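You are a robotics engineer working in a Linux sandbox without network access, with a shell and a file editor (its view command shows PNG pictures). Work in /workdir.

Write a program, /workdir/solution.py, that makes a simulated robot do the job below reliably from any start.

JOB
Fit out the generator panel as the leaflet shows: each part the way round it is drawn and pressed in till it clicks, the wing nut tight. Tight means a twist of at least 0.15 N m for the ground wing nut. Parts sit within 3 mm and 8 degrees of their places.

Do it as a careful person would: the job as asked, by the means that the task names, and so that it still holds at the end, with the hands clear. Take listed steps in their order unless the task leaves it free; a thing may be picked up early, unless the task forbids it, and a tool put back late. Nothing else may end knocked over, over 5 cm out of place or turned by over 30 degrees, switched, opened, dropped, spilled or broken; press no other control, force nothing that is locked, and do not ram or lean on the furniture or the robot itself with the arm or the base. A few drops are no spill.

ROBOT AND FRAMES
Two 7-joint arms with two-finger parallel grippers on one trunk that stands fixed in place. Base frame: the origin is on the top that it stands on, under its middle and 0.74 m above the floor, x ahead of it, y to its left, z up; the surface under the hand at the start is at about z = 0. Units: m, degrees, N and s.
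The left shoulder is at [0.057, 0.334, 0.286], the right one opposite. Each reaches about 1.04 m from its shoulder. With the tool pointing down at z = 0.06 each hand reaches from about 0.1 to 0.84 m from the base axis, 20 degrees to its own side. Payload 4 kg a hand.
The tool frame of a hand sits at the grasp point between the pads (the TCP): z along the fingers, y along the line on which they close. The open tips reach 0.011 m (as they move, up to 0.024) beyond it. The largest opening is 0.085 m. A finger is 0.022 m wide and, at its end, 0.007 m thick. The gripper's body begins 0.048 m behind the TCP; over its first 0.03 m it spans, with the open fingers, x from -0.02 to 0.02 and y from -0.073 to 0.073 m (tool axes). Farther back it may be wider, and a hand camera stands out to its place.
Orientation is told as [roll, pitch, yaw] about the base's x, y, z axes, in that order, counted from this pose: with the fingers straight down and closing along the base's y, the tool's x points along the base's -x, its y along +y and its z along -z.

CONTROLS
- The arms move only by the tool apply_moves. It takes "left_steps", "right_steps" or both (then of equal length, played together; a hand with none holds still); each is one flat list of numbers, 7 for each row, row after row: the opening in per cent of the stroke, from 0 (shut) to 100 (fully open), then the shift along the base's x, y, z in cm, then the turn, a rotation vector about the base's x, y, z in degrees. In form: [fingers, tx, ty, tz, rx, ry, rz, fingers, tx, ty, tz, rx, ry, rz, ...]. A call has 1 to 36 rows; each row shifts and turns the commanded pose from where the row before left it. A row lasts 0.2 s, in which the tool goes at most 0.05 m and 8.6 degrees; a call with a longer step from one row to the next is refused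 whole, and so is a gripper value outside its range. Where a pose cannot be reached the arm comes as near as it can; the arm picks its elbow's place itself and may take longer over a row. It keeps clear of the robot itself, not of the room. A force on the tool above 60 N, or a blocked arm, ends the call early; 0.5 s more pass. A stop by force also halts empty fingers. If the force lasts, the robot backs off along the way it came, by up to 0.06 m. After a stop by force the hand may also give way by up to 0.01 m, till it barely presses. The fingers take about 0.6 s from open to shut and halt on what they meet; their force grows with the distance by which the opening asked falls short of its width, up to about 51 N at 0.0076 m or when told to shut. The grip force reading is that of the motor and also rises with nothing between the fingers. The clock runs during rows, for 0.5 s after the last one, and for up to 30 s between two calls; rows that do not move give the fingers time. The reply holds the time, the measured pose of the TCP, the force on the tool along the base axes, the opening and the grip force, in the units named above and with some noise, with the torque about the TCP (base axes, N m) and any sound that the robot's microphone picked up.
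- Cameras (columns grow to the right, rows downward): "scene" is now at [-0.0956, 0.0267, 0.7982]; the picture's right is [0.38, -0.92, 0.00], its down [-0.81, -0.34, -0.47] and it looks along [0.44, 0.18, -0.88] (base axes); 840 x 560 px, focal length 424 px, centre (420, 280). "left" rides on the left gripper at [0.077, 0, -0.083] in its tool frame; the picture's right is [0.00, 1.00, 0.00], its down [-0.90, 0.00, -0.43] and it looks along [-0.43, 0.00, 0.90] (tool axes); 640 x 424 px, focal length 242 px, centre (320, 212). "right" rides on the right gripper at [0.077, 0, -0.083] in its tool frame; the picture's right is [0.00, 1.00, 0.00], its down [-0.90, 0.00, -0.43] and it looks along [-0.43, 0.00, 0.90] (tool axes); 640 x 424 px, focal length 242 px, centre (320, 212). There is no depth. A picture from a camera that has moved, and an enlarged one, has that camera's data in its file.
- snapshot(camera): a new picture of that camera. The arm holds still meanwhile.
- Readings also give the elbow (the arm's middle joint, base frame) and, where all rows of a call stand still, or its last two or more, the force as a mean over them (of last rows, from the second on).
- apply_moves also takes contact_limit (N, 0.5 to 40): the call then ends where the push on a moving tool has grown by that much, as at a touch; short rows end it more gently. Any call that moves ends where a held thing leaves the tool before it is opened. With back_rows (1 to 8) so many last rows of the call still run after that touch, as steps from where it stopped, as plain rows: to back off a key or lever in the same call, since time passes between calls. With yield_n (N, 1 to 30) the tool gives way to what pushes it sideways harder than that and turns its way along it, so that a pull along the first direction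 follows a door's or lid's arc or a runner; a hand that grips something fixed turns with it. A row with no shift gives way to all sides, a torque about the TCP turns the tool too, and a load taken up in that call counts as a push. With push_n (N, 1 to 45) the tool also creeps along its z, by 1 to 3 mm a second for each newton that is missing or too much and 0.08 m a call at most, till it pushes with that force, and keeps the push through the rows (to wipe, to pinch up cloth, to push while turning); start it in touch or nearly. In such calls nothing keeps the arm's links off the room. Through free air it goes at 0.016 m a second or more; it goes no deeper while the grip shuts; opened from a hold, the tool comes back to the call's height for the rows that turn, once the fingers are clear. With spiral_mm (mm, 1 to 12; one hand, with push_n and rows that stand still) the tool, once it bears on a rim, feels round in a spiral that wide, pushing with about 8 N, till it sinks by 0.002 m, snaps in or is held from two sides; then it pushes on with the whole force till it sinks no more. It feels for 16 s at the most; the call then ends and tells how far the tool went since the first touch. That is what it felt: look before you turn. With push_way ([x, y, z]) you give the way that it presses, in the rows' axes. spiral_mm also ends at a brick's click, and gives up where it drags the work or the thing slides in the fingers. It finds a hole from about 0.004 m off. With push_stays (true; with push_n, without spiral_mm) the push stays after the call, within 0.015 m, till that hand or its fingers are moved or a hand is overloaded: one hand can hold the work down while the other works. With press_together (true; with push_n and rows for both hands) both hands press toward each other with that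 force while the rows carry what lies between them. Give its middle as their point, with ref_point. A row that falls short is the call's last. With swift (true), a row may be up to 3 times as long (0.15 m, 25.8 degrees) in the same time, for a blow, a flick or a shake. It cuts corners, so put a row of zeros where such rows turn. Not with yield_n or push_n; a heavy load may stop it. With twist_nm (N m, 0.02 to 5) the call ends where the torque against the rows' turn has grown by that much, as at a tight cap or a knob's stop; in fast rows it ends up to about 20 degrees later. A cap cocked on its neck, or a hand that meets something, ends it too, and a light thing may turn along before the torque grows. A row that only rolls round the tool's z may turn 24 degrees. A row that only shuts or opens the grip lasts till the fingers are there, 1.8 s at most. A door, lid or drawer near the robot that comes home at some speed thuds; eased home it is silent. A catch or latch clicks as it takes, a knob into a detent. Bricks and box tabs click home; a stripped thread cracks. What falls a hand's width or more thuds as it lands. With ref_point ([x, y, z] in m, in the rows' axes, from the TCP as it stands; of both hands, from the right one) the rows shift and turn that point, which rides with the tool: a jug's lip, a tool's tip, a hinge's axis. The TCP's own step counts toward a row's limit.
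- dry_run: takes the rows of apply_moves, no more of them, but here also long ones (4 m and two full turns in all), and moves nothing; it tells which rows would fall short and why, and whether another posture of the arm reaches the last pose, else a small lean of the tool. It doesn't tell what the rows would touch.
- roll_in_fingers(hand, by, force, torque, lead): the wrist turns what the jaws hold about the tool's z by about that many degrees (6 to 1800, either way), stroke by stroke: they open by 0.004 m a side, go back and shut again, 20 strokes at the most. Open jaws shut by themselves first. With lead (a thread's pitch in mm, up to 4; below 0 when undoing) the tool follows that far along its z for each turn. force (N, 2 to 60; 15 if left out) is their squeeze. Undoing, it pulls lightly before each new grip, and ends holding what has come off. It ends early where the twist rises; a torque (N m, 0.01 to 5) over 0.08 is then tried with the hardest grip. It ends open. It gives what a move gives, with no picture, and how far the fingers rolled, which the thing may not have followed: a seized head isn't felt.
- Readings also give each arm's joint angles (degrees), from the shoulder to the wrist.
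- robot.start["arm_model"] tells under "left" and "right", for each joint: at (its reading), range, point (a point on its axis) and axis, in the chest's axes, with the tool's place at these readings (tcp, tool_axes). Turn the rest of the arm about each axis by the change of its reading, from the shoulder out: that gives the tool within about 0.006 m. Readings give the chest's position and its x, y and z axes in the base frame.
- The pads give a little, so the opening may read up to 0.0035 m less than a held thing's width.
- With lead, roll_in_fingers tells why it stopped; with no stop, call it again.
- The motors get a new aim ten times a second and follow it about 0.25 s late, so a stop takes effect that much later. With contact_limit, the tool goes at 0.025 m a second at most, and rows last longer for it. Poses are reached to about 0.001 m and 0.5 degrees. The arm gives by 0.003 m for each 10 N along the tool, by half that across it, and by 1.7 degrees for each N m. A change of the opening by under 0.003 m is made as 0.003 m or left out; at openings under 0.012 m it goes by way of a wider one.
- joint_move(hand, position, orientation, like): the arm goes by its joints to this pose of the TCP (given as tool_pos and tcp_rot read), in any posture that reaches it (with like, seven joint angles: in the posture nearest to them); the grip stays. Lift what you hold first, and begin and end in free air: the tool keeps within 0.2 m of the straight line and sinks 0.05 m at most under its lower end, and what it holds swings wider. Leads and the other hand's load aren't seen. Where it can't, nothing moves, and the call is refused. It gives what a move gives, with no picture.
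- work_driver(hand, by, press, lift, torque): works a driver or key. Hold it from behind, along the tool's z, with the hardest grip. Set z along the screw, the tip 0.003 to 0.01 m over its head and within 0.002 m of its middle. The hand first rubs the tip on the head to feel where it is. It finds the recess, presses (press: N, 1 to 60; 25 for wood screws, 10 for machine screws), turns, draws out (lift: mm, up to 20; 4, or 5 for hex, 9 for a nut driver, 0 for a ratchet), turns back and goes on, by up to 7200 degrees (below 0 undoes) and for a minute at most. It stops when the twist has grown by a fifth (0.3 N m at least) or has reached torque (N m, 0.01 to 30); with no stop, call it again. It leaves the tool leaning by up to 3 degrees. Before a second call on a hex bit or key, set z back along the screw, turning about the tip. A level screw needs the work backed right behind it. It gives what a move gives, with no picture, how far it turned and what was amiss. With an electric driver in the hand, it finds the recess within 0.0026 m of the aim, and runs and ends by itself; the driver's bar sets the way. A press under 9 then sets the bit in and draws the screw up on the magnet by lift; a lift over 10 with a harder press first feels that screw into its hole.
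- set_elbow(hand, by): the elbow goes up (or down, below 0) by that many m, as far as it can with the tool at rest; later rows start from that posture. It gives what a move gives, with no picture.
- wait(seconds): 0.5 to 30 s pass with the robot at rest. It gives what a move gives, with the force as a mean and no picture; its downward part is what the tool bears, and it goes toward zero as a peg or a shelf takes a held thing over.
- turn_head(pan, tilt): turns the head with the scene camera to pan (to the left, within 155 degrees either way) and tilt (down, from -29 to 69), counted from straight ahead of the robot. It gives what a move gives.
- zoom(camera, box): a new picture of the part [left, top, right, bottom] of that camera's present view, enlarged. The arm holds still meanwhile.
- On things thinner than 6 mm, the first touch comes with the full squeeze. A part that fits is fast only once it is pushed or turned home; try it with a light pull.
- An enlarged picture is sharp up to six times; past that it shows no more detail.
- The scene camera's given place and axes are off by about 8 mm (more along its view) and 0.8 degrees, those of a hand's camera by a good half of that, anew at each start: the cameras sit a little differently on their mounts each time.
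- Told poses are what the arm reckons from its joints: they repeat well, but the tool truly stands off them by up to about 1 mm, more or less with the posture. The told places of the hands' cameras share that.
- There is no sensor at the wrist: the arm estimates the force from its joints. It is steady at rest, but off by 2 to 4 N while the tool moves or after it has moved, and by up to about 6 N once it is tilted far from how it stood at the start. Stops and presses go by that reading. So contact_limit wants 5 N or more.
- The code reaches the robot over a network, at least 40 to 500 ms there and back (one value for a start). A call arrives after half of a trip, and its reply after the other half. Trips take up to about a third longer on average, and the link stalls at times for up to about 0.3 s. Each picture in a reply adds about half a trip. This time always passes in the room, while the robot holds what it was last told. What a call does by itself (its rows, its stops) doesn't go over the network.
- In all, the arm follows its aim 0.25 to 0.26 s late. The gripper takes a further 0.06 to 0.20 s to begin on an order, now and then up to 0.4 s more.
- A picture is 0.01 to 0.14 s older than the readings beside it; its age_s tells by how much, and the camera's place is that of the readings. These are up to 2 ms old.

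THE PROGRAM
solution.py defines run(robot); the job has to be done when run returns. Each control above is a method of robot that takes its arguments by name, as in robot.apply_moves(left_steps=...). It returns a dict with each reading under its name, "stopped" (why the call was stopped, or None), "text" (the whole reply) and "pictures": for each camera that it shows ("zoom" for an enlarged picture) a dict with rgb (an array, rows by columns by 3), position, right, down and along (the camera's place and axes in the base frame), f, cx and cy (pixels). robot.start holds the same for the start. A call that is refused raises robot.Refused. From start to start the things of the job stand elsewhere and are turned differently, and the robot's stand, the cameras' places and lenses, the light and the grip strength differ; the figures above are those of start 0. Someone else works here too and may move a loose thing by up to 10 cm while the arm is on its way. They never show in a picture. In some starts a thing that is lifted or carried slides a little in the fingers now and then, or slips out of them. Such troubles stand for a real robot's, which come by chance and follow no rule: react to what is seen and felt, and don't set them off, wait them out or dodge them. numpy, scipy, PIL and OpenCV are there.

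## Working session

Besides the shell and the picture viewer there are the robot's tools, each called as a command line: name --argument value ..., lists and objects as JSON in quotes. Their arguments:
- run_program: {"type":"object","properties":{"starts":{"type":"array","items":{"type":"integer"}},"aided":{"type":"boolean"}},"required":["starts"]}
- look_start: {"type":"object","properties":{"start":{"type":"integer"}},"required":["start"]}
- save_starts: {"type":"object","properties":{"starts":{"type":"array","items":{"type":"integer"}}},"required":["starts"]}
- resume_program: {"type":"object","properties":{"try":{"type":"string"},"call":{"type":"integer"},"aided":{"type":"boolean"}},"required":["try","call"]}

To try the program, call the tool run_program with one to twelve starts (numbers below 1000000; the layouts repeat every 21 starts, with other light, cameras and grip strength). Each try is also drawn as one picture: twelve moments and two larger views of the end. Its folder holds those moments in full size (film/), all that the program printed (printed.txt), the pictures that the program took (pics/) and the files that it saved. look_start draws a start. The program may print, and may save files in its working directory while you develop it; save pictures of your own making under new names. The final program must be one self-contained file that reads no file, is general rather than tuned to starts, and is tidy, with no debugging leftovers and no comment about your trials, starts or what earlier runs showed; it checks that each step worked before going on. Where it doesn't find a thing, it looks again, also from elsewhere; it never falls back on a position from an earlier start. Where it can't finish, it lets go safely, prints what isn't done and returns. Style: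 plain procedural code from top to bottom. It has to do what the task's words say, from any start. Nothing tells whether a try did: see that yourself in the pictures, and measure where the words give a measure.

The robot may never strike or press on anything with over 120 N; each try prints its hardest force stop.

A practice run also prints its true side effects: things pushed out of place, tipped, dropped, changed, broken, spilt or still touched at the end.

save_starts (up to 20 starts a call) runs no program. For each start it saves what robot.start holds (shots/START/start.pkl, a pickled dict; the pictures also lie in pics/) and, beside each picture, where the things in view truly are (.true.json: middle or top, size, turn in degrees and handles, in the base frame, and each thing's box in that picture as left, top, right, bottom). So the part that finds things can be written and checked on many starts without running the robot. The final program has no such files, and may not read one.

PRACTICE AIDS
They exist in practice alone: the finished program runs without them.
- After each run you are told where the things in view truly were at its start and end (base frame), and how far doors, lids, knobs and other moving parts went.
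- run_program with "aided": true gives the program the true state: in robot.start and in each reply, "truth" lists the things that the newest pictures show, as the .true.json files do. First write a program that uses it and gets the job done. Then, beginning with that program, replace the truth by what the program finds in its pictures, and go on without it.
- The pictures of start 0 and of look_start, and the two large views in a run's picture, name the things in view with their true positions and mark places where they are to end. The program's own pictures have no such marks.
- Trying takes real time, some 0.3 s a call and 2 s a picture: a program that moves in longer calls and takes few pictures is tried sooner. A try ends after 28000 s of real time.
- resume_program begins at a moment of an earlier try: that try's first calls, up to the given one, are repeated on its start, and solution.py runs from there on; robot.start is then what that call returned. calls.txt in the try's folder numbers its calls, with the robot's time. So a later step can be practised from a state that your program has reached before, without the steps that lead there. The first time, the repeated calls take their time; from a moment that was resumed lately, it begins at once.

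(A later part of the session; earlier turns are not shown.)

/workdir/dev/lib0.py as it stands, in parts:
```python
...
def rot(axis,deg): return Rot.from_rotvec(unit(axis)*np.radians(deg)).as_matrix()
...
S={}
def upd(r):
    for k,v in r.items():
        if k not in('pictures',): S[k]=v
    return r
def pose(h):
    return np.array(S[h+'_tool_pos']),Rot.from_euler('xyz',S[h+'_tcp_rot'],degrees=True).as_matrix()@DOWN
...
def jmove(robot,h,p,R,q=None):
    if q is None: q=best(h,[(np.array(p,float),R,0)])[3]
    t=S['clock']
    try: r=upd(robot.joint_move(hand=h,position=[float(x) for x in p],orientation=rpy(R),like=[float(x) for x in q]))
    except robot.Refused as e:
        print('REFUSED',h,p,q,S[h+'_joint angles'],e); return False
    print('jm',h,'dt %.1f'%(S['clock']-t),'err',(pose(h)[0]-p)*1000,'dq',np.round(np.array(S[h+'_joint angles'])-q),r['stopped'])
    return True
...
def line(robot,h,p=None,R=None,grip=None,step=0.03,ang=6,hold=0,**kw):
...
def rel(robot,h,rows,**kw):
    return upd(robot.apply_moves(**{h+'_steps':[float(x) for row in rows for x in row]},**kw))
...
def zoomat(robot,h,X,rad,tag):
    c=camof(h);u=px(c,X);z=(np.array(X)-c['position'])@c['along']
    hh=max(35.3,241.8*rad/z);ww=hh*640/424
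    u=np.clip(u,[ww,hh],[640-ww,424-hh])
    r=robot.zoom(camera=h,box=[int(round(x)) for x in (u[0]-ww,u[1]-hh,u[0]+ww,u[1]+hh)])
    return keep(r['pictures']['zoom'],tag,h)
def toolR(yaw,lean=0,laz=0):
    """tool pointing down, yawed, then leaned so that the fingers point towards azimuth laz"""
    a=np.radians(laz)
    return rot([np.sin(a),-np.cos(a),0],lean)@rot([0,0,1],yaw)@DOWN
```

View /workdir/tmp/a.png

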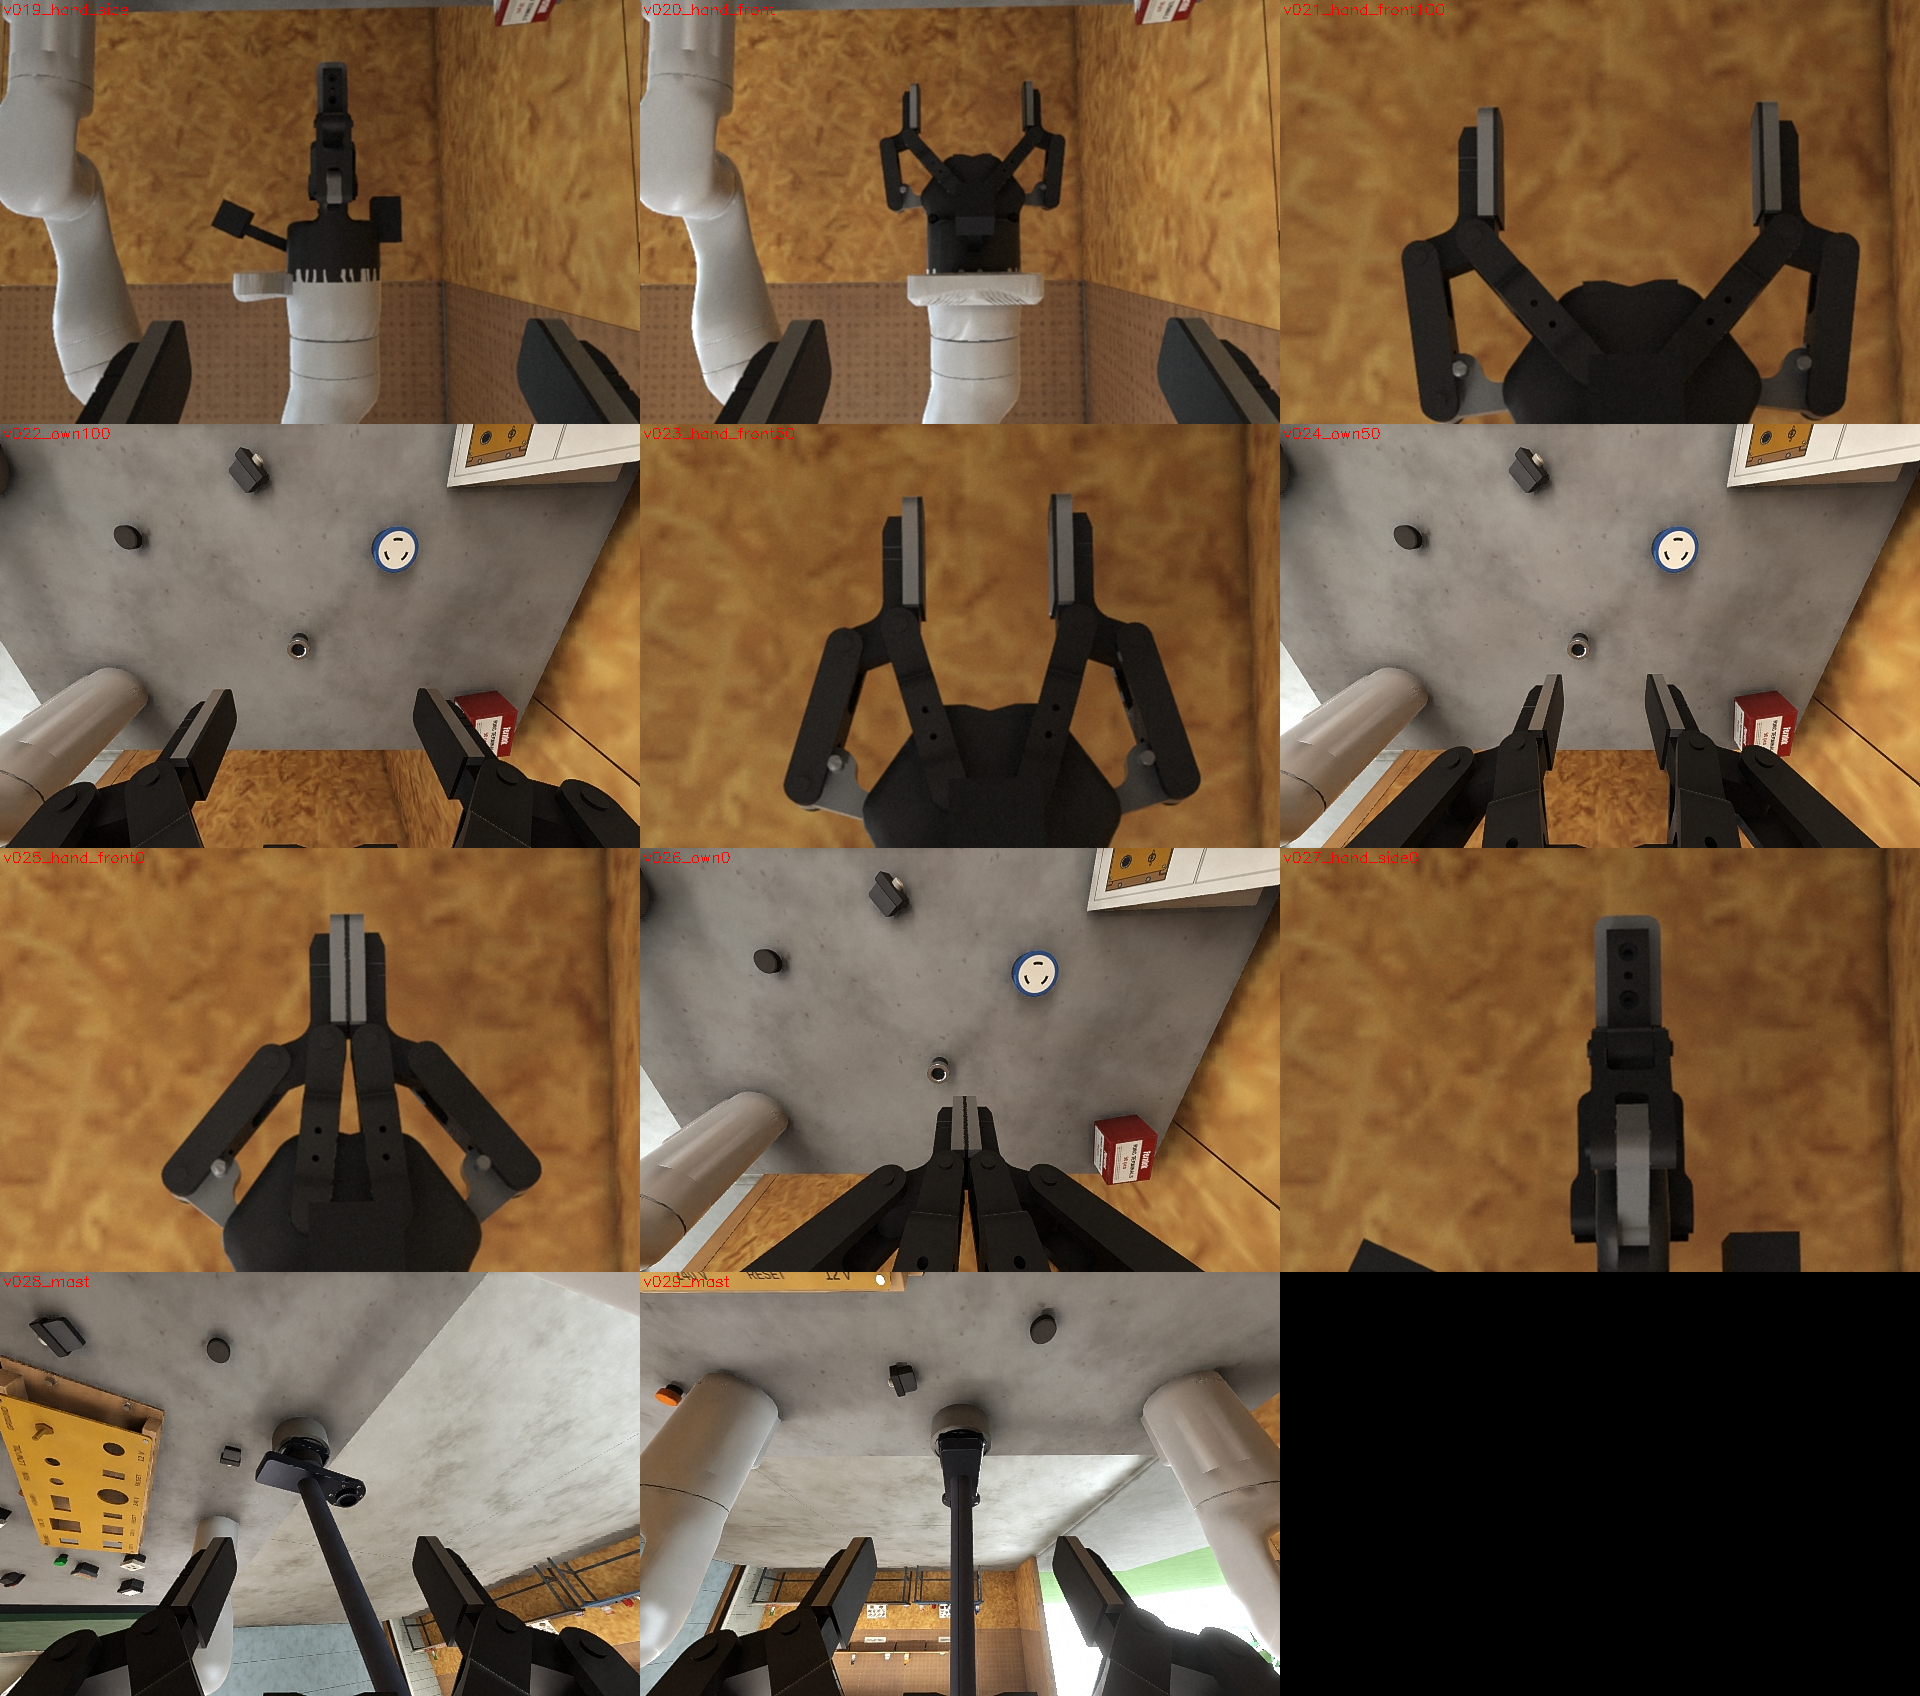

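View /workdir/tmp/b.png

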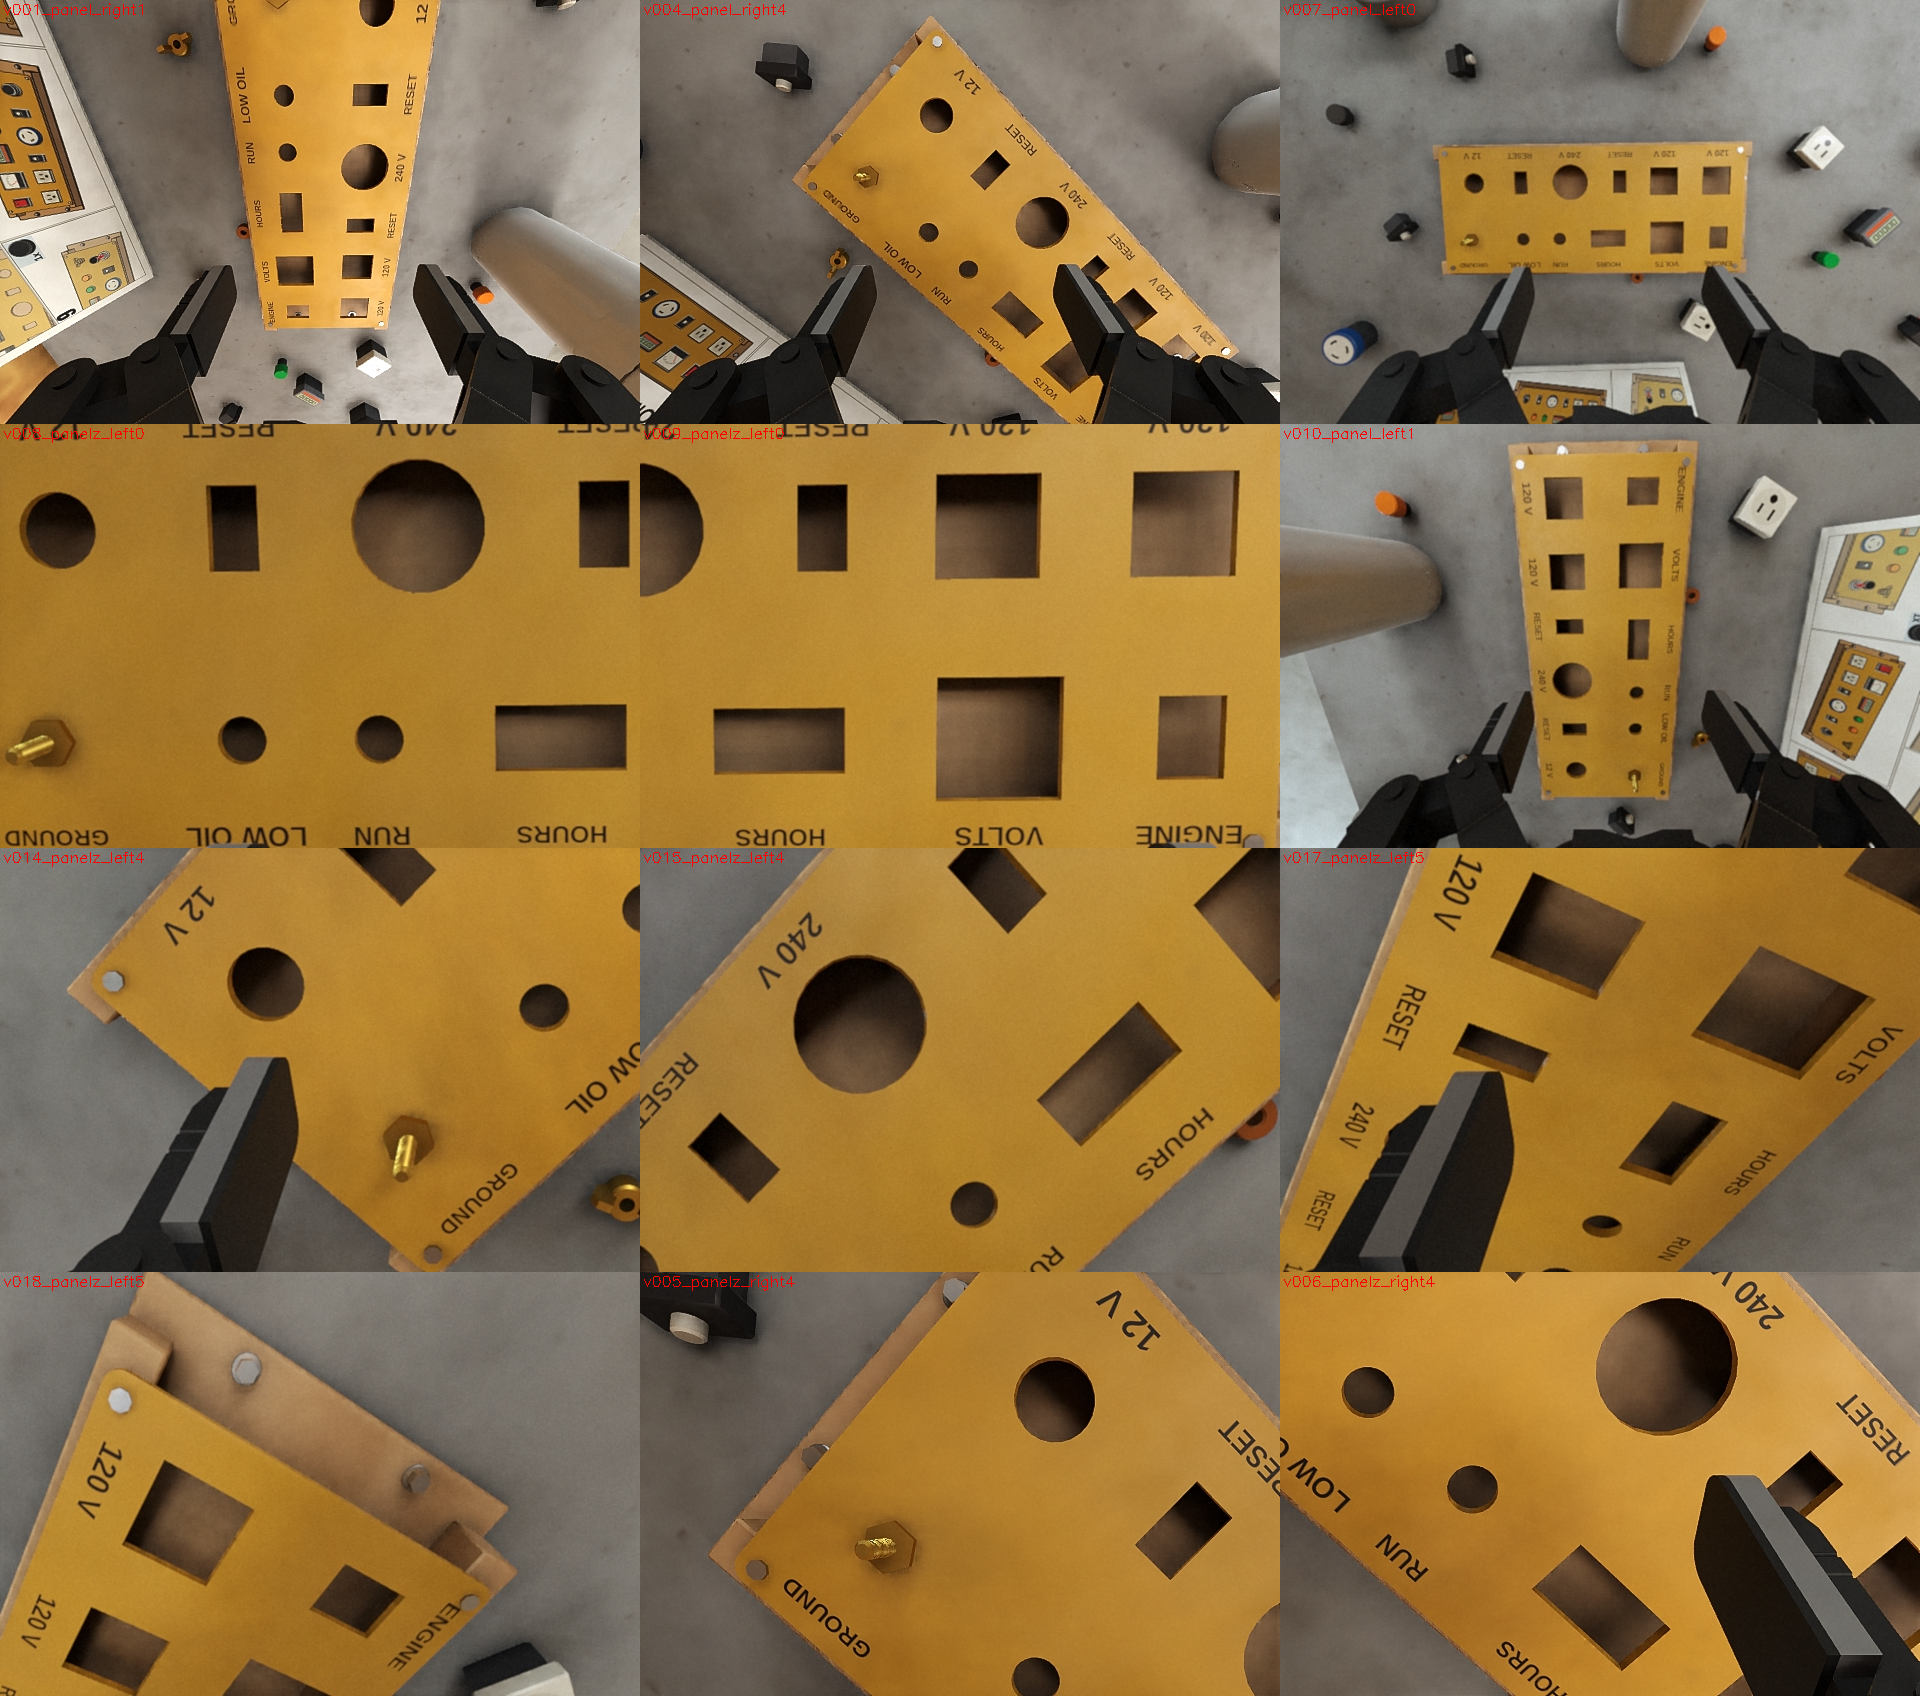

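```bash
cd /workdir; cat > dev/ba_panel.py <<'E'
import pickle,glob,numpy as np,cv2,sys
from scipy.spatial.transform import Rotation as Rot
from scipy.optimize import least_squares
from scipy.ndimage import map_coordinates
np.set_printoptions(precision=4,suppress=True,linewidth=160)
V=[pickle.load(open(f,'rb')) for f in sorted(glob.glob('runs/008_start0/v0*panel*.pkl'))]
def bp(c,u,z):
    d=c['along']+(u[0]-c['cx'])/c['f']*c['right']+(u[1]-c['cy'])/c['f']*c['down']
    return c['position']+d*(z-c['position'][2])/d[2]
c=V[6];print(c['tag'])
# picked in v007
H=dict(port=(194,183),br2=(241,183),rnd=(290,182),br1=(340,182),sq2=(384,181),sq1=(436,181),orange=(243,239),green=(280,239),hour=(328,238),volt=(387,237),sw=(438,237))
P={k:bp(c,u,0.045) for k,u in H.items()}
ex=P['port']-P['sq1'];ex/=np.linalg.norm(ex);ey=np.cross([0,0,1],ex)
o=bp(c,(313,209),0.045)
SZ=dict(port=(.025,),br2=(.016,.028),rnd=(.044,),br1=(.016,.028),sq2=(.034,.034),sq1=(.034,.034),orange=(.016,),green=(.016,),hour=(.044,.022),volt=(.042,.042),sw=(.022,.028))
names=[];x0=[]
def add(n,v):
    for i,a in enumerate(np.atleast_1d(v)): names.append(f'{n}{i}');x0.append(a)
    return slice(len(x0)-len(np.atleast_1d(v)),len(x0))
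I={}
I['pose']=add('pose',[o[0],o[1],0.045,np.arctan2(ex[1],ex[0])]);I['t']=add('t',0.003);I['out']=add('out',[0.38,0.15])
for k in H: I[k]=add(k,[(P[k]-o)@ex,(P[k]-o)@ey,*SZ[k]])
for h in('left','right'): I[h]=add(h,np.zeros(6))
for i in range(len(V)): I[i]=add(f'v{i}_',np.zeros(3))
x=np.array(x0)
def edges(x):
    Pn=[];Nn=[]
    for k in list(H)+['out']:
        v=x[I[k]] if k!='out' else np.r_[0,0,x[I[k]]]
        if len(v)==3:
            a=np.linspace(0,2*np.pi,24,endpoint=False);n=np.c_[np.cos(a),np.sin(a)];Pn.append(v[:2]+n*v[2]/2);Nn.append(-n)
        else:
            s=np.linspace(-.4,.4,6 if k!='out' else 20)
            for n in np.array([[1,0],[-1,0],[0,1],[0,-1.]]):
                Pn.append(v[:2]+(n/2+s[:,None]*n[::-1])*v[2:]);Nn.append(np.tile(-n if k!='out' else n,(len(s),1)))
    return np.vstack(Pn),np.vstack(Nn)
def cam(x,i):
    c=V[i];R=np.c_[c['right'],c['down'],c['along']];R=Rot.from_matrix(R).as_matrix();d=x[I[c['hand']]]
    return c['position']+R@d[:3]+x[I[i]],R@Rot.from_rotvec(d[3:]).as_matrix()
def proj(x,i,low=None):
    c=V[i];p,R=cam(x,i);Pn,Nn=edges(x);ps=x[I['pose']];Rz=Rot.from_rotvec([0,0,ps[3]]).as_matrix()
    X=np.c_[Pn,np.zeros(len(Pn))]@Rz.T+ps[:3];N=np.c_[Nn,np.zeros(len(Pn))]@Rz.T
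    if low is None: low=((p-X)*N).sum(1)>0
    X[:,2]-=low*x[I['t']][0]
    f=lambda X:(lambda d:d[:,:2]/d[:,2:]*c['f']+[c['cx'],c['cy']])((X-p)@R)
    u=f(X);t=f(X+np.cross(N,[0,0,1e-4]))-u;t/=np.linalg.norm(t,axis=1)[:,None]
    return u,t[:,::-1]*[1,-1],low
def chan(c):
    im=c['rgb'].astype(np.float32);return cv2.GaussianBlur(im[...,0]+im[...,1]-2*im[...,2],(0,0),0.7)
G=[chan(c) for c in V]
for it,W in enumerate([0.008,0.006,0.005,0.004,0.003,0.002,0.0015,0.001,0.001,0.001]):
    obs=[]
    for i,c in enumerate(V):
        u,n,low=proj(x,i);w=max(3,int(W*c['f']/0.25));s=np.arange(-w-1,w+2)
        q=u[:,None]+s[None,:,None]*n[:,None]
        pr=map_coordinates(G[i],[q[...,1]-.5,q[...,0]-.5],order=1,mode='nearest')
        g=np.abs(pr[:,2:]-pr[:,:-2]);j=g.argmax(1);k=np.arange(len(j));ok=(j>0)&(j<2*w)&(g[k,j]>20)&(u>w+2).all(1)&(u<np.array([640,424])-w-2).all(1)
        j=np.clip(j,1,2*w-1);a,b,d=g[k,j-1],g[k,j],g[k,j+1];off=j-w+0.5*(a-d)/np.minimum(a-2*b+d,-1e-6)
        if it>4: ok[-80:]&=low[-80:]|True
        obs.append((ok,u+off[:,None]*n,n,low))
    def res(x):
        r=[(((proj(x,i,low)[0]-q)*n).sum(1)*np.r_[np.ones(len(n)-80),np.ones(80)*0.3])[ok] for i,(ok,q,n,low) in enumerate(obs)]
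        return np.concatenate(r+[x[I[i]]/0.0001 for i in range(len(V))]+[(x-x0)/(0.02 if it>2 else 0.003)])
    s=least_squares(res,x,loss='cauchy',f_scale=max(.3,W*500),x_scale=0.001,max_nfev=6);x=s.x
    print(it,np.median(np.abs(s.fun)),len(s.fun))
for k,v in I.items(): print(k,x[v]*1000)
pickle.dump((x,I),open('tmp/ba_panel.pkl','wb'))
ims=[]
for i in (0,3,4,7,13,17):
    im=cv2.resize(V[i]['rgb'][:,:,::-1],None,fx=1.5,fy=1.5,interpolation=cv2.INTER_CUBIC)
    for u in proj(x,i)[0]: cv2.circle(im,tuple(int(a*1.5*16-8) for a in u),16,(255,0,0),-1,cv2.LINE_AA,4)
    ims.append(im)
cv2.imwrite('tmp/a.png',np.vstack([np.hstack(ims[i:i+2]) for i in (0,2,4)]))
E
time python3 dev/ba_panel.py
```

```text
panel_left0
0 1.0720680799008373 2085
1 0.7270420218608025 2308
2 0.5481086842817499 2487
3 0.37982958155540575 2503
4 0.31007304679044556 2726
5 0.24396712953287653 2990
6 0.24213306605817547 3291
7 0.23522383748799722 3289
8 0.17868800287811898 3335
9 0.16772219308486536 3480
pose [  294.4985   249.1646    48.4085 -1568.5169]
t [3.7017]
out [378.5484 159.9246]
port [147.5732 -35.8759  25.3546]
br2 [ 88.9275 -35.9574  16.655   28.7453]
rnd [ 27.2556 -35.841   44.2812]
br1 [-34.7039 -35.9354  16.7662  28.6957]
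sq2 [-89.4836 -35.8762  34.6041  34.71  ]
sq1 [-155.2569  -35.8556   36.6479   34.9271]
orange [88.9873 35.7635 16.5653]
green [42.1926 35.844  16.5331]
hour [-19.6645  35.8961  44.8352  22.7186]
volt [-94.4352  35.9376  42.7842  42.5744]
sw [-160.1295   36.0336   24.5078   28.8835]
left [-7.1592 -3.8809 -8.1111  2.666  -8.2154  5.8253]
right [-1.8093 -3.587  -0.387  -3.2437  2.0097  1.8608]
0 [-1.0532  1.6888 -0.458 ]
1 [-3.6577 -0.0703  0.0937]
2 [-1.9196 -3.5963  0.0673]
3 [ 0.1816 -0.0189 -0.1553]
4 [ 0.2718 -0.0076  0.0111]
5 [0.2538 0.0433 0.0337]
6 [-0.0159 -0.6817 -0.0131]
7 [ 0.0052 -0.8706  0.0082]
8 [-0.0161 -0.7731  0.027 ]
9 [ -0.2618 -16.2417  -0.0241]
10 [ -1.0573 -13.4846  -0.0024]
11 [-2.2524  0.7695 -0.0499]
12 [ 0.0305 -0.6651 -0.1753]
13 [ 0.036  -0.5659  0.4016]
14 [ 0.1259 -2.1422 -0.0031]
15 [-0.0232 -1.8009  1.3006]
16 [ 0.0194 -1.9237  1.8384]
17 [ 0.0069 -1.9716  1.8731]
real	0m57.964s
user	1m0.740s
sys	0m0.241s
```

```bash
cd /workdir; python3 - <<'E'
s=open('dev/ba_panel.py').read()
s=s.replace("x=np.array(x0)\n","""x0=np.array(x0);x=x0.copy()
x[I['pose']]=[0.2945,0.2492,0.048,-1.5685];x[I['t']]=0.004;x[I['out']]=[.38,.16]
for k,v in dict(port=(148,-36,25.6),br2=(89,-36,16.6,28.6),rnd=(27,-36,44.6),br1=(-35,-36,16.6,28.6),sq2=(-90,-36,34.6,34.6),sq1=(-155,-36,34.6,34.6),orange=(89,36,16.6),green=(42,36,16.6),hour=(-20,36,44.6,22.6),volt=(-95,36,42.6,42.6),sw=(-160,36,22.6,28.6)).items(): x[I[k]]=np.array(v)/1000
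x[I['left']]=np.array([-7,-4,-8,2.6,-8,6])/1000
x0=x.copy()
""")
a=s.index("    def res(x):");b=s.index("for k,v in I.items()")
s=s[:a]+'''    def res(x):
        return np.concatenate([(((proj(x,i,low)[0]-q)*n).sum(1)*np.r_[np.ones(len(n)-80),np.ones(80)*0.3])[ok] for i,(ok,q,n,low) in enumerate(obs)])
    r=res(x);J=np.array([(res(x+1e-6*e)-r)/1e-6 for e in np.eye(len(x))]).T
    pri=np.ones(len(x))/(0.0003 if it<6 else 0.01)
    for k in ('left','right','pose'): pri[I[k]]=1/0.02
    for i in range(len(V)): pri[I[i]]=1/(0.0001 if it>7 else 0.00002)
    d=np.zeros(len(x))
    for _ in range(10):
        w=1/(1+((r+J@d)/max(.25,W*300))**2)
        d=np.linalg.solve(J.T@(J*w[:,None])+np.diag(pri**2),-J.T@(w*r)-pri**2*(x-x0))
    x=x+d;print(it,np.median(np.abs(res(x))),len(r))
'''+s[b:]
s=s.replace("[0.008,0.006,0.005,0.004,0.003,0.002,0.0015,0.001,0.001,0.001]","[0.012,0.01,0.008,0.006,0.005,0.004,0.003,0.002,0.0015,0.001,0.001,0.001]")
open('dev/ba_panel.py','w').write(s)
E
time python3 dev/ba_panel.py
```

```text
panel_left0
0 0.43541832724783225 3976
1 0.4179592305248765 4032
2 0.4083244645217012 4073
3 0.3854789073288312 4086
4 0.37360366887242347 4077
5 0.3542586919820497 4076
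6 0.3409862227890888 4065
7 0.32024063722842777 4052
8 0.2652135842714897 3996
9 0.2549704683972551 3973
10 0.2517251259934834 3952
11 0.25124431822586907 3947
pose [  294.4278   249.1467    42.4336 -1573.3077]
t [3.8263]
out [378.1495 159.5904]
port [147.4184 -36.031   25.303 ]
br2 [ 88.7924 -36.1299  16.5877  28.7048]
rnd [ 27.0691 -36.0289  44.2321]
br1 [-34.8332 -36.163   16.76    28.6197]
sq2 [-89.7287 -36.0603  34.6065  34.5019]
sq1 [-155.4507  -36.1322   36.6978   34.7789]
orange [88.8189 35.6152 16.5114]
green [41.98   35.7038 16.5356]
hour [-19.8782  35.7385  44.8559  22.8093]
volt [-94.6053  35.6184  42.7204  42.4934]
sw [-160.4023   35.6707   24.7567   29.1064]
left [-7.8445 -5.6138 -2.423  -0.0815 -8.3357 10.1579]
right [-0.5341 -5.6836  5.5618 -7.6099 -1.9943  6.6078]
0 [-0.1359  0.0058 -0.017 ]
1 [-0.0724  0.057   0.0307]
2 [-0.049  -0.0548  0.0226]
3 [-0.0412 -0.0557 -0.0208]
4 [-0.0037 -0.0505  0.0216]
5 [-0.0318 -0.0116 -0.0017]
6 [-0.0106  0.0335 -0.0169]
7 [ 0.0638  0.0321 -0.015 ]
8 [ 0.03    0.0574 -0.0173]
9 [ 0.0471 -0.0268 -0.0048]
10 [ 0.1007  0.0504 -0.0477]
11 [ 0.1115 -0.0117 -0.0497]
12 [-0.0209 -0.0204 -0.0243]
13 [ 0.0153 -0.0026  0.0136]
14 [0.0635 0.0232 0.0409]
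15 [-0.0482  0.0401 -0.037 ]
16 [-0.0003 -0.0418  0.091 ]
17 [-0.0179 -0.0237  0.032 ]
real	0m20.230s
user	0m21.757s
sys	0m0.086s
```

View /workdir/tmp/a.png

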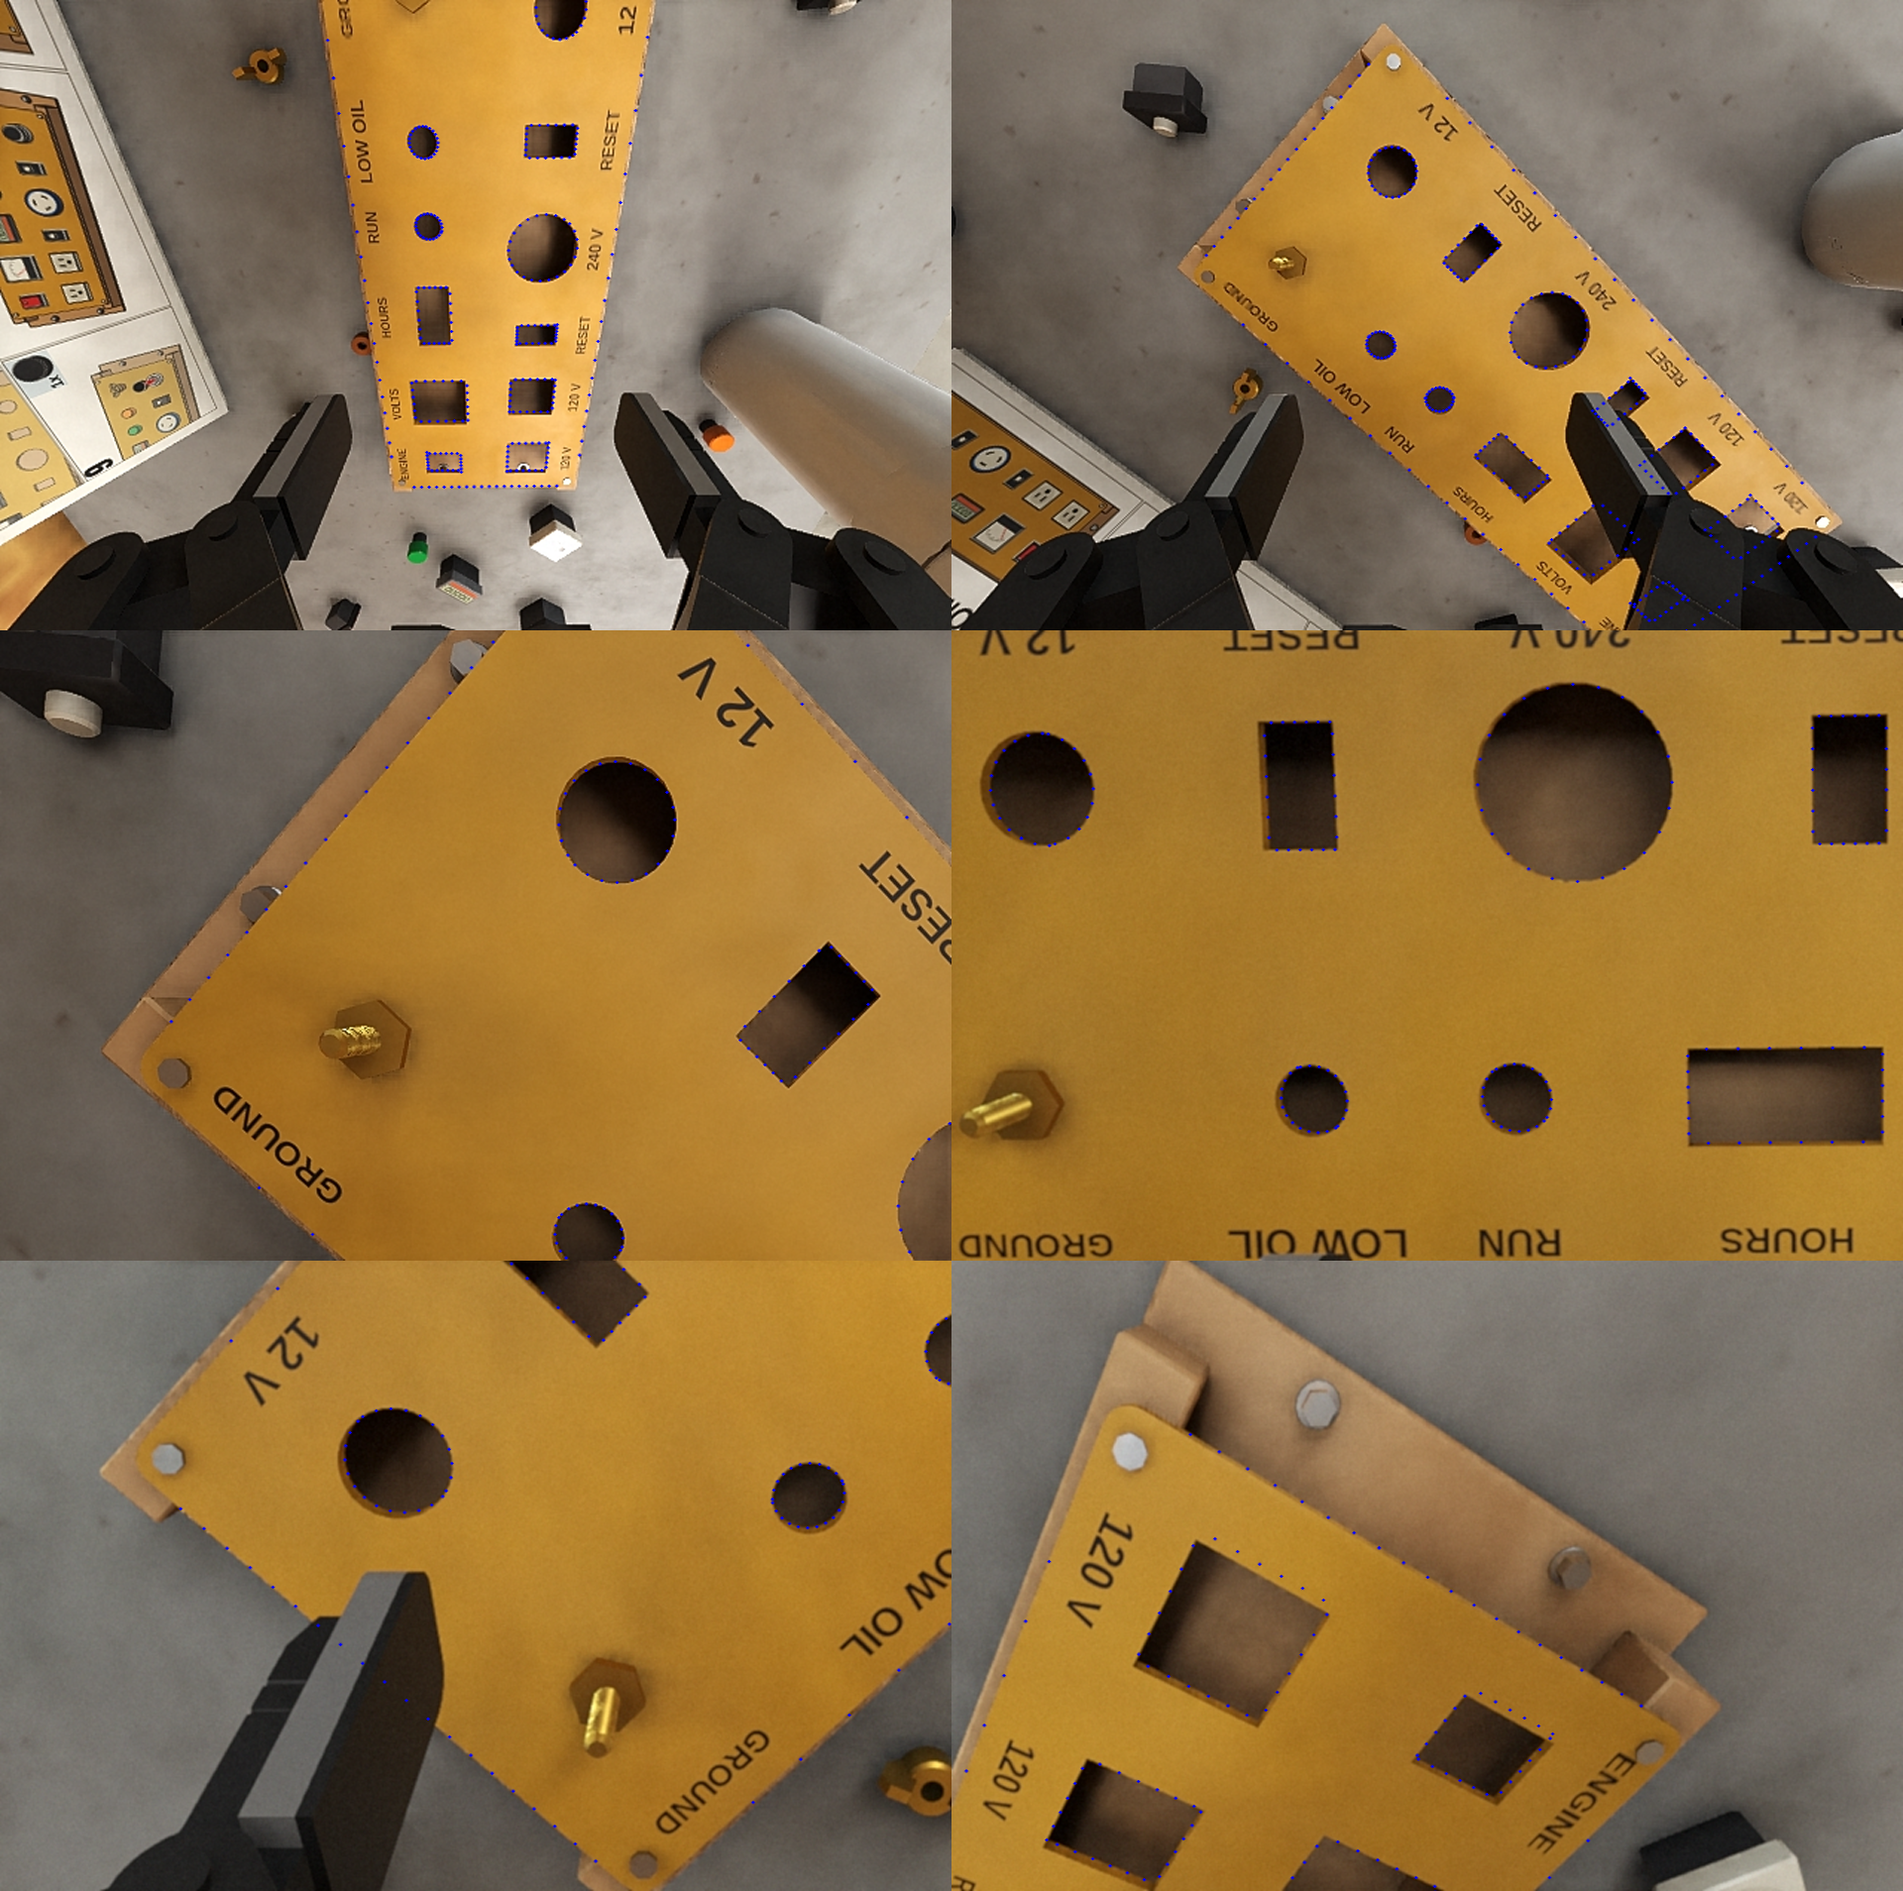

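```bash
cd /workdir; cat > dev/exp3.py <<'E'
PO=np.array([0.2944,0.2491,0]);PR=rot([0,0,1],-90.1)
def pan(x,y,z): return PO+PR@np.array([x,y,z])
def tip(g): return float(np.interp(g,[0,.0206,.0427,.064,.085],[.024,.0243,.0222,.0183,.0111]))
def show(h,r,tag=''):
    ex={k:v for k,v in r.items() if not k.startswith(('left_','right_','chest','head','text','truth','pictures','clock','stopped','left joints','right joints'))}
    p,R=pose(h)
    print(tag,'t',S['clock'],'p',(PR.T@(p-PO))*1000,S[h+'_tcp_rot'],'F',S[h+'_contact_force'],'T',S[h+'_wrist_torque'],'gap',S[h+'_finger_gap'],S[h+'_finger_force'],r['stopped'],ex)
def run(robot):
    upd(robot.start)
    T={t['name']:t for t in robot.start['truth']}
    h='left'
    jmove(robot,'right',np.array([0.35,-0.3,0.3]),toolR(0))
    R=toolR(0)
    jmove(robot,h,pan(0.12,0,0.11),R); line(robot,h,grip=0,hold=3)
    for x,y,z in ((0.12,0,0.08),(0.148,0.036,0.1)):
        line(robot,h,pan(x,y,0.11),R);line(robot,h,pan(x,y,z),R)
        show(h,line(robot,h,pan(x,y,0.06),step=0.001,contact_limit=5),'touch')
        show(h,upd(robot.wait(seconds=0.6)))
        line(robot,h,pan(x,y,0.11),R)
    c=np.array(T['ground collar']['centre'])
    line(robot,h,[c[0],c[1],0.11],R,grip=40);line(robot,h,[c[0],c[1],0.0255],R)
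    show(h,line(robot,h,grip=0,hold=2),'grip')
    line(robot,h,[c[0],c[1],0.11],R)
    line(robot,h,pan(.148,.036,0.105),R);zoomat(robot,h,pose(h)[0]-[0,0,0.03],0.02,'collar')
    show(h,line(robot,h,pan(.148,.036,0.06),step=0.002,contact_limit=6),'down')
    zoomat(robot,h,pose(h)[0]-[0,0,0.025],0.02,'collar')
    show(h,rel(robot,h,[[0,0,0,0,0,0,0]]*3,push_n=8,spiral_mm=4),'spiral')
    show(h,line(robot,h,grip=40,hold=3),'open')
    line(robot,h,pan(.148,.036,0.12),R);zoomat(robot,h,pan(.148,.036,0.055),0.02,'collar')
    t=T['ground wing nut'];c=np.array(t['centre']);R=toolR(t['yaw'])
    jmove(robot,h,np.array([c[0],c[1],0.12]),R);line(robot,h,[c[0],c[1],0.027],R)
    show(h,line(robot,h,grip=0,hold=2),'grip')
    line(robot,h,[c[0],c[1],0.11],R)
    R=toolR(90)
    jmove(robot,h,pan(.148,.036,0.12),R);line(robot,h,pan(.148,.036,0.105),R);zoomat(robot,h,pose(h)[0]-[0,0,0.03],0.02,'nut')
    show(h,line(robot,h,pan(.148,.036,0.06),step=0.002,contact_limit=6),'down')
    zoomat(robot,h,pose(h)[0]-[0,0,0.025],0.02,'nut')
    print(S[h+'_joint angles'])
    for k in range(6):
        show(h,rel(robot,h,[[0,0,0,0,0,0,-10]]*3,push_n=5,twist_nm=0.2),'turn')
    zoomat(robot,h,pose(h)[0]-[0,0,0.025],0.02,'nut')
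E
cat dev/lib0.py dev/exp3.py > solution.py
```

```text
(no output)
```

run_program --starts '[0]' --aided true

```text
start 0: the program ran to its end; ended at 80 s after 41 calls; force stops 0; side effects: gp nut is still touched; picture: runs/009_start0/film.png
truly, at the start (base frame, m): ground collar middle [0.396, 0.312, 0.005], turned 140.0 degrees; square outlet middle [0.451, 0.397, 0.017], turned 151.0 degrees; square outlet middle [0.22, 0.541, 0.017], turned -132.0 degrees; reset breaker middle [0.32, -0.023, 0.011], turned -141.0 degrees; reset breaker middle [0.099, 0.079, 0.011], turned -85.0 degrees; round outlet middle [0.484, -0.103, 0.019], turned -1.0 degrees; accessory port middle [0.367, -0.235, 0.017], turned 137.0 degrees; engine switch middle [0.476, 0.718, 0.014], turned -45.0 degrees; volt meter middle [0.216, 0.73, 0.018], turned 48.0 degrees; hour meter middle [0.323, 0.628, 0.016], turned -46.0 degrees; green pilot light middle [0.368, 0.572, 0.013], turned -13.0 degrees; orange pilot light middle [0.08, 0.408, 0.013], turned -46.0 degrees; dust cap middle [0.165, -0.091, 0.009], turned 171.0 degrees; ground wing nut middle [0.426, 0.119, 0.009], turned 21.0 degrees; generator panel leaflet middle [0.632, 0.175, 0.133], turned -88.0 degrees
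truly, at the end (base frame, m): ground collar middle [0.331, 0.096, 0.05], turned 142.0 degrees; square outlet middle [0.451, 0.397, 0.017], turned 151.0 degrees; square outlet middle [0.22, 0.541, 0.017], turned -132.0 degrees; reset breaker middle [0.32, -0.023, 0.011], turned -141.0 degrees; reset breaker middle [0.099, 0.079, 0.011], turned -85.0 degrees; round outlet middle [0.484, -0.103, 0.019], turned -1.0 degrees; accessory port middle [0.367, -0.235, 0.017], turned 137.0 degrees; engine switch middle [0.476, 0.718, 0.014], turned -45.0 degrees; volt meter middle [0.216, 0.73, 0.018], turned 48.0 degrees; hour meter middle [0.323, 0.628, 0.016], turned -46.0 degrees; green pilot light middle [0.368, 0.572, 0.013], turned -13.0 degrees; orange pilot light middle [0.08, 0.408, 0.013], turned -46.0 degrees; dust cap middle [0.165, -0.091, 0.009], turned 171.0 degrees; ground wing nut middle [0.332, 0.099, 0.074], turned -89.0 degrees; generator panel leaflet middle [0.632, 0.175, 0.133], turned -88.0 degrees; terminal box middle [0.67, -0.385, 0.025], turned -78.0 degrees
d in row 15 (left hand): the force on the tool changed by as much as was asked; the commanded pose now lies on the row's line, as far along as the tool got {}
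 t 32.9 p [148.6376  35.8595  88.9   ] [0.0, -0.4, -0.1] F [-1.7, 0.4, -0.4] T [0.07, -0.29, 0.07] gap 0.0 40.7 None {}
grip t 38.7 p [-61.8783 102.0922  25.7   ] [0.1, -0.1, -0.2] F [0.1, 1.1, -0.6] T [-0.18, -0.06, 0.02] gap 0.0171 50.8 None {}
down t 44.8 p [148.0364  36.5584  90.5   ] [-0.1, 0.2, 0.1] F [-0.8, -0.9, -1.4] T [0.29, -0.16, 0.22] gap 0.0171 51.1 stopped in row 10 (left hand): the force on the tool changed by as much as was asked; the commanded pose now lies on the row's line, as far along as the tool got {}
spiral t 53.6 p [153.0354  37.1672  70.4   ] [-0.1, 0.1, 0.0] F [-0.8, 1.0, -1.0] T [-0.08, -0.04, 0.12] gap 0.0171 50.6 stopped in row 3 (left hand): it sank and bears again, or is held from two sides; the commanded pose is now the measured one {'the left tool went since the first touch': [0.0006, -0.0048, -0.0201]}
open t 55.4 p [153.0354  37.1672  70.4   ] [-0.1, 0.1, 0.1] F [-0.9, 1.4, -1.7] T [-0.06, -0.04, 0.11] gap 0.0339 0.1 None {}
jm left dt 1.5 err [ 0.4  0.5 -0.6] dq [-0.  1. -0. -1.  0.  0. -0.] None
grip t 60.7 p [130.4708 131.4279  27.9   ] [-0.3, 0.0, 20.7] F [1.3, 0.5, -1.1] T [-0.03, 0.09, -0.01] gap 0.0168 50.8 None {}
jm left dt 4.8 err [-0.2416 -0.1374 -0.2   ] dq [ 1.  0.  1. -0. -0. -0.  1.] None
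down t 69.9 p [148.3368  36.359   92.9   ] [0.0, -0.1, 90.2] F [0.7, 1.9, -2.0] T [-0.1, 0.04, 0.02] gap 0.0168 50.9 stopped in row 9 (left hand): the force on the tool changed by as much as was asked; the commanded pose now lies on the row's line, as far along as the tool got {}
[28.5, 26.8, -15.4, 120.6, 12.4, 34.0, 37.1]
turn t 71.9 p [148.3357  36.959   92.9   ] [-0.5, 0.1, 60.3] F [0.4, 2.2, 5.9] T [-0.17, -0.06, -0.1] gap 0.0168 50.4 None {}
turn t 73.8 p [148.535   37.3593  92.9   ] [-0.1, -0.1, 30.2] F [-0.1, 0.7, 8.1] T [0.06, -0.21, 0.04] gap 0.0168 51.2 None {}
turn t 75.1 p [148.3352  37.259   92.9   ] [-0.2, -0.2, 0.4] F [1.8, 0.9, 6.1] T [0.05, 0.13, 0.09] gap 0.0168 50.7 None {}
turn t 76.5 p [148.3357  36.959   92.9   ] [0.2, 0.0, -29.7] F [0.1, 2.0, 2.8] T [-0.12, 0.06, 0.05] gap 0.0168 51.3 None {}
turn t 77.8 p [148.6354  37.1595  92.9   ] [0.0, 0.0, -59.8] F [-1.2, 0.4, 6.2] T [-0.11, -0.06, 0.03] gap 0.0168 50.8 None {}
turn t 79.7 p [148.935  37.36   92.8  ] [0.4, -0.2, -89.7] F [-1.5, -0.6, 3.7] T [0.13, -0.09, -0.06] gap 0.0168 50.6 None {}
```

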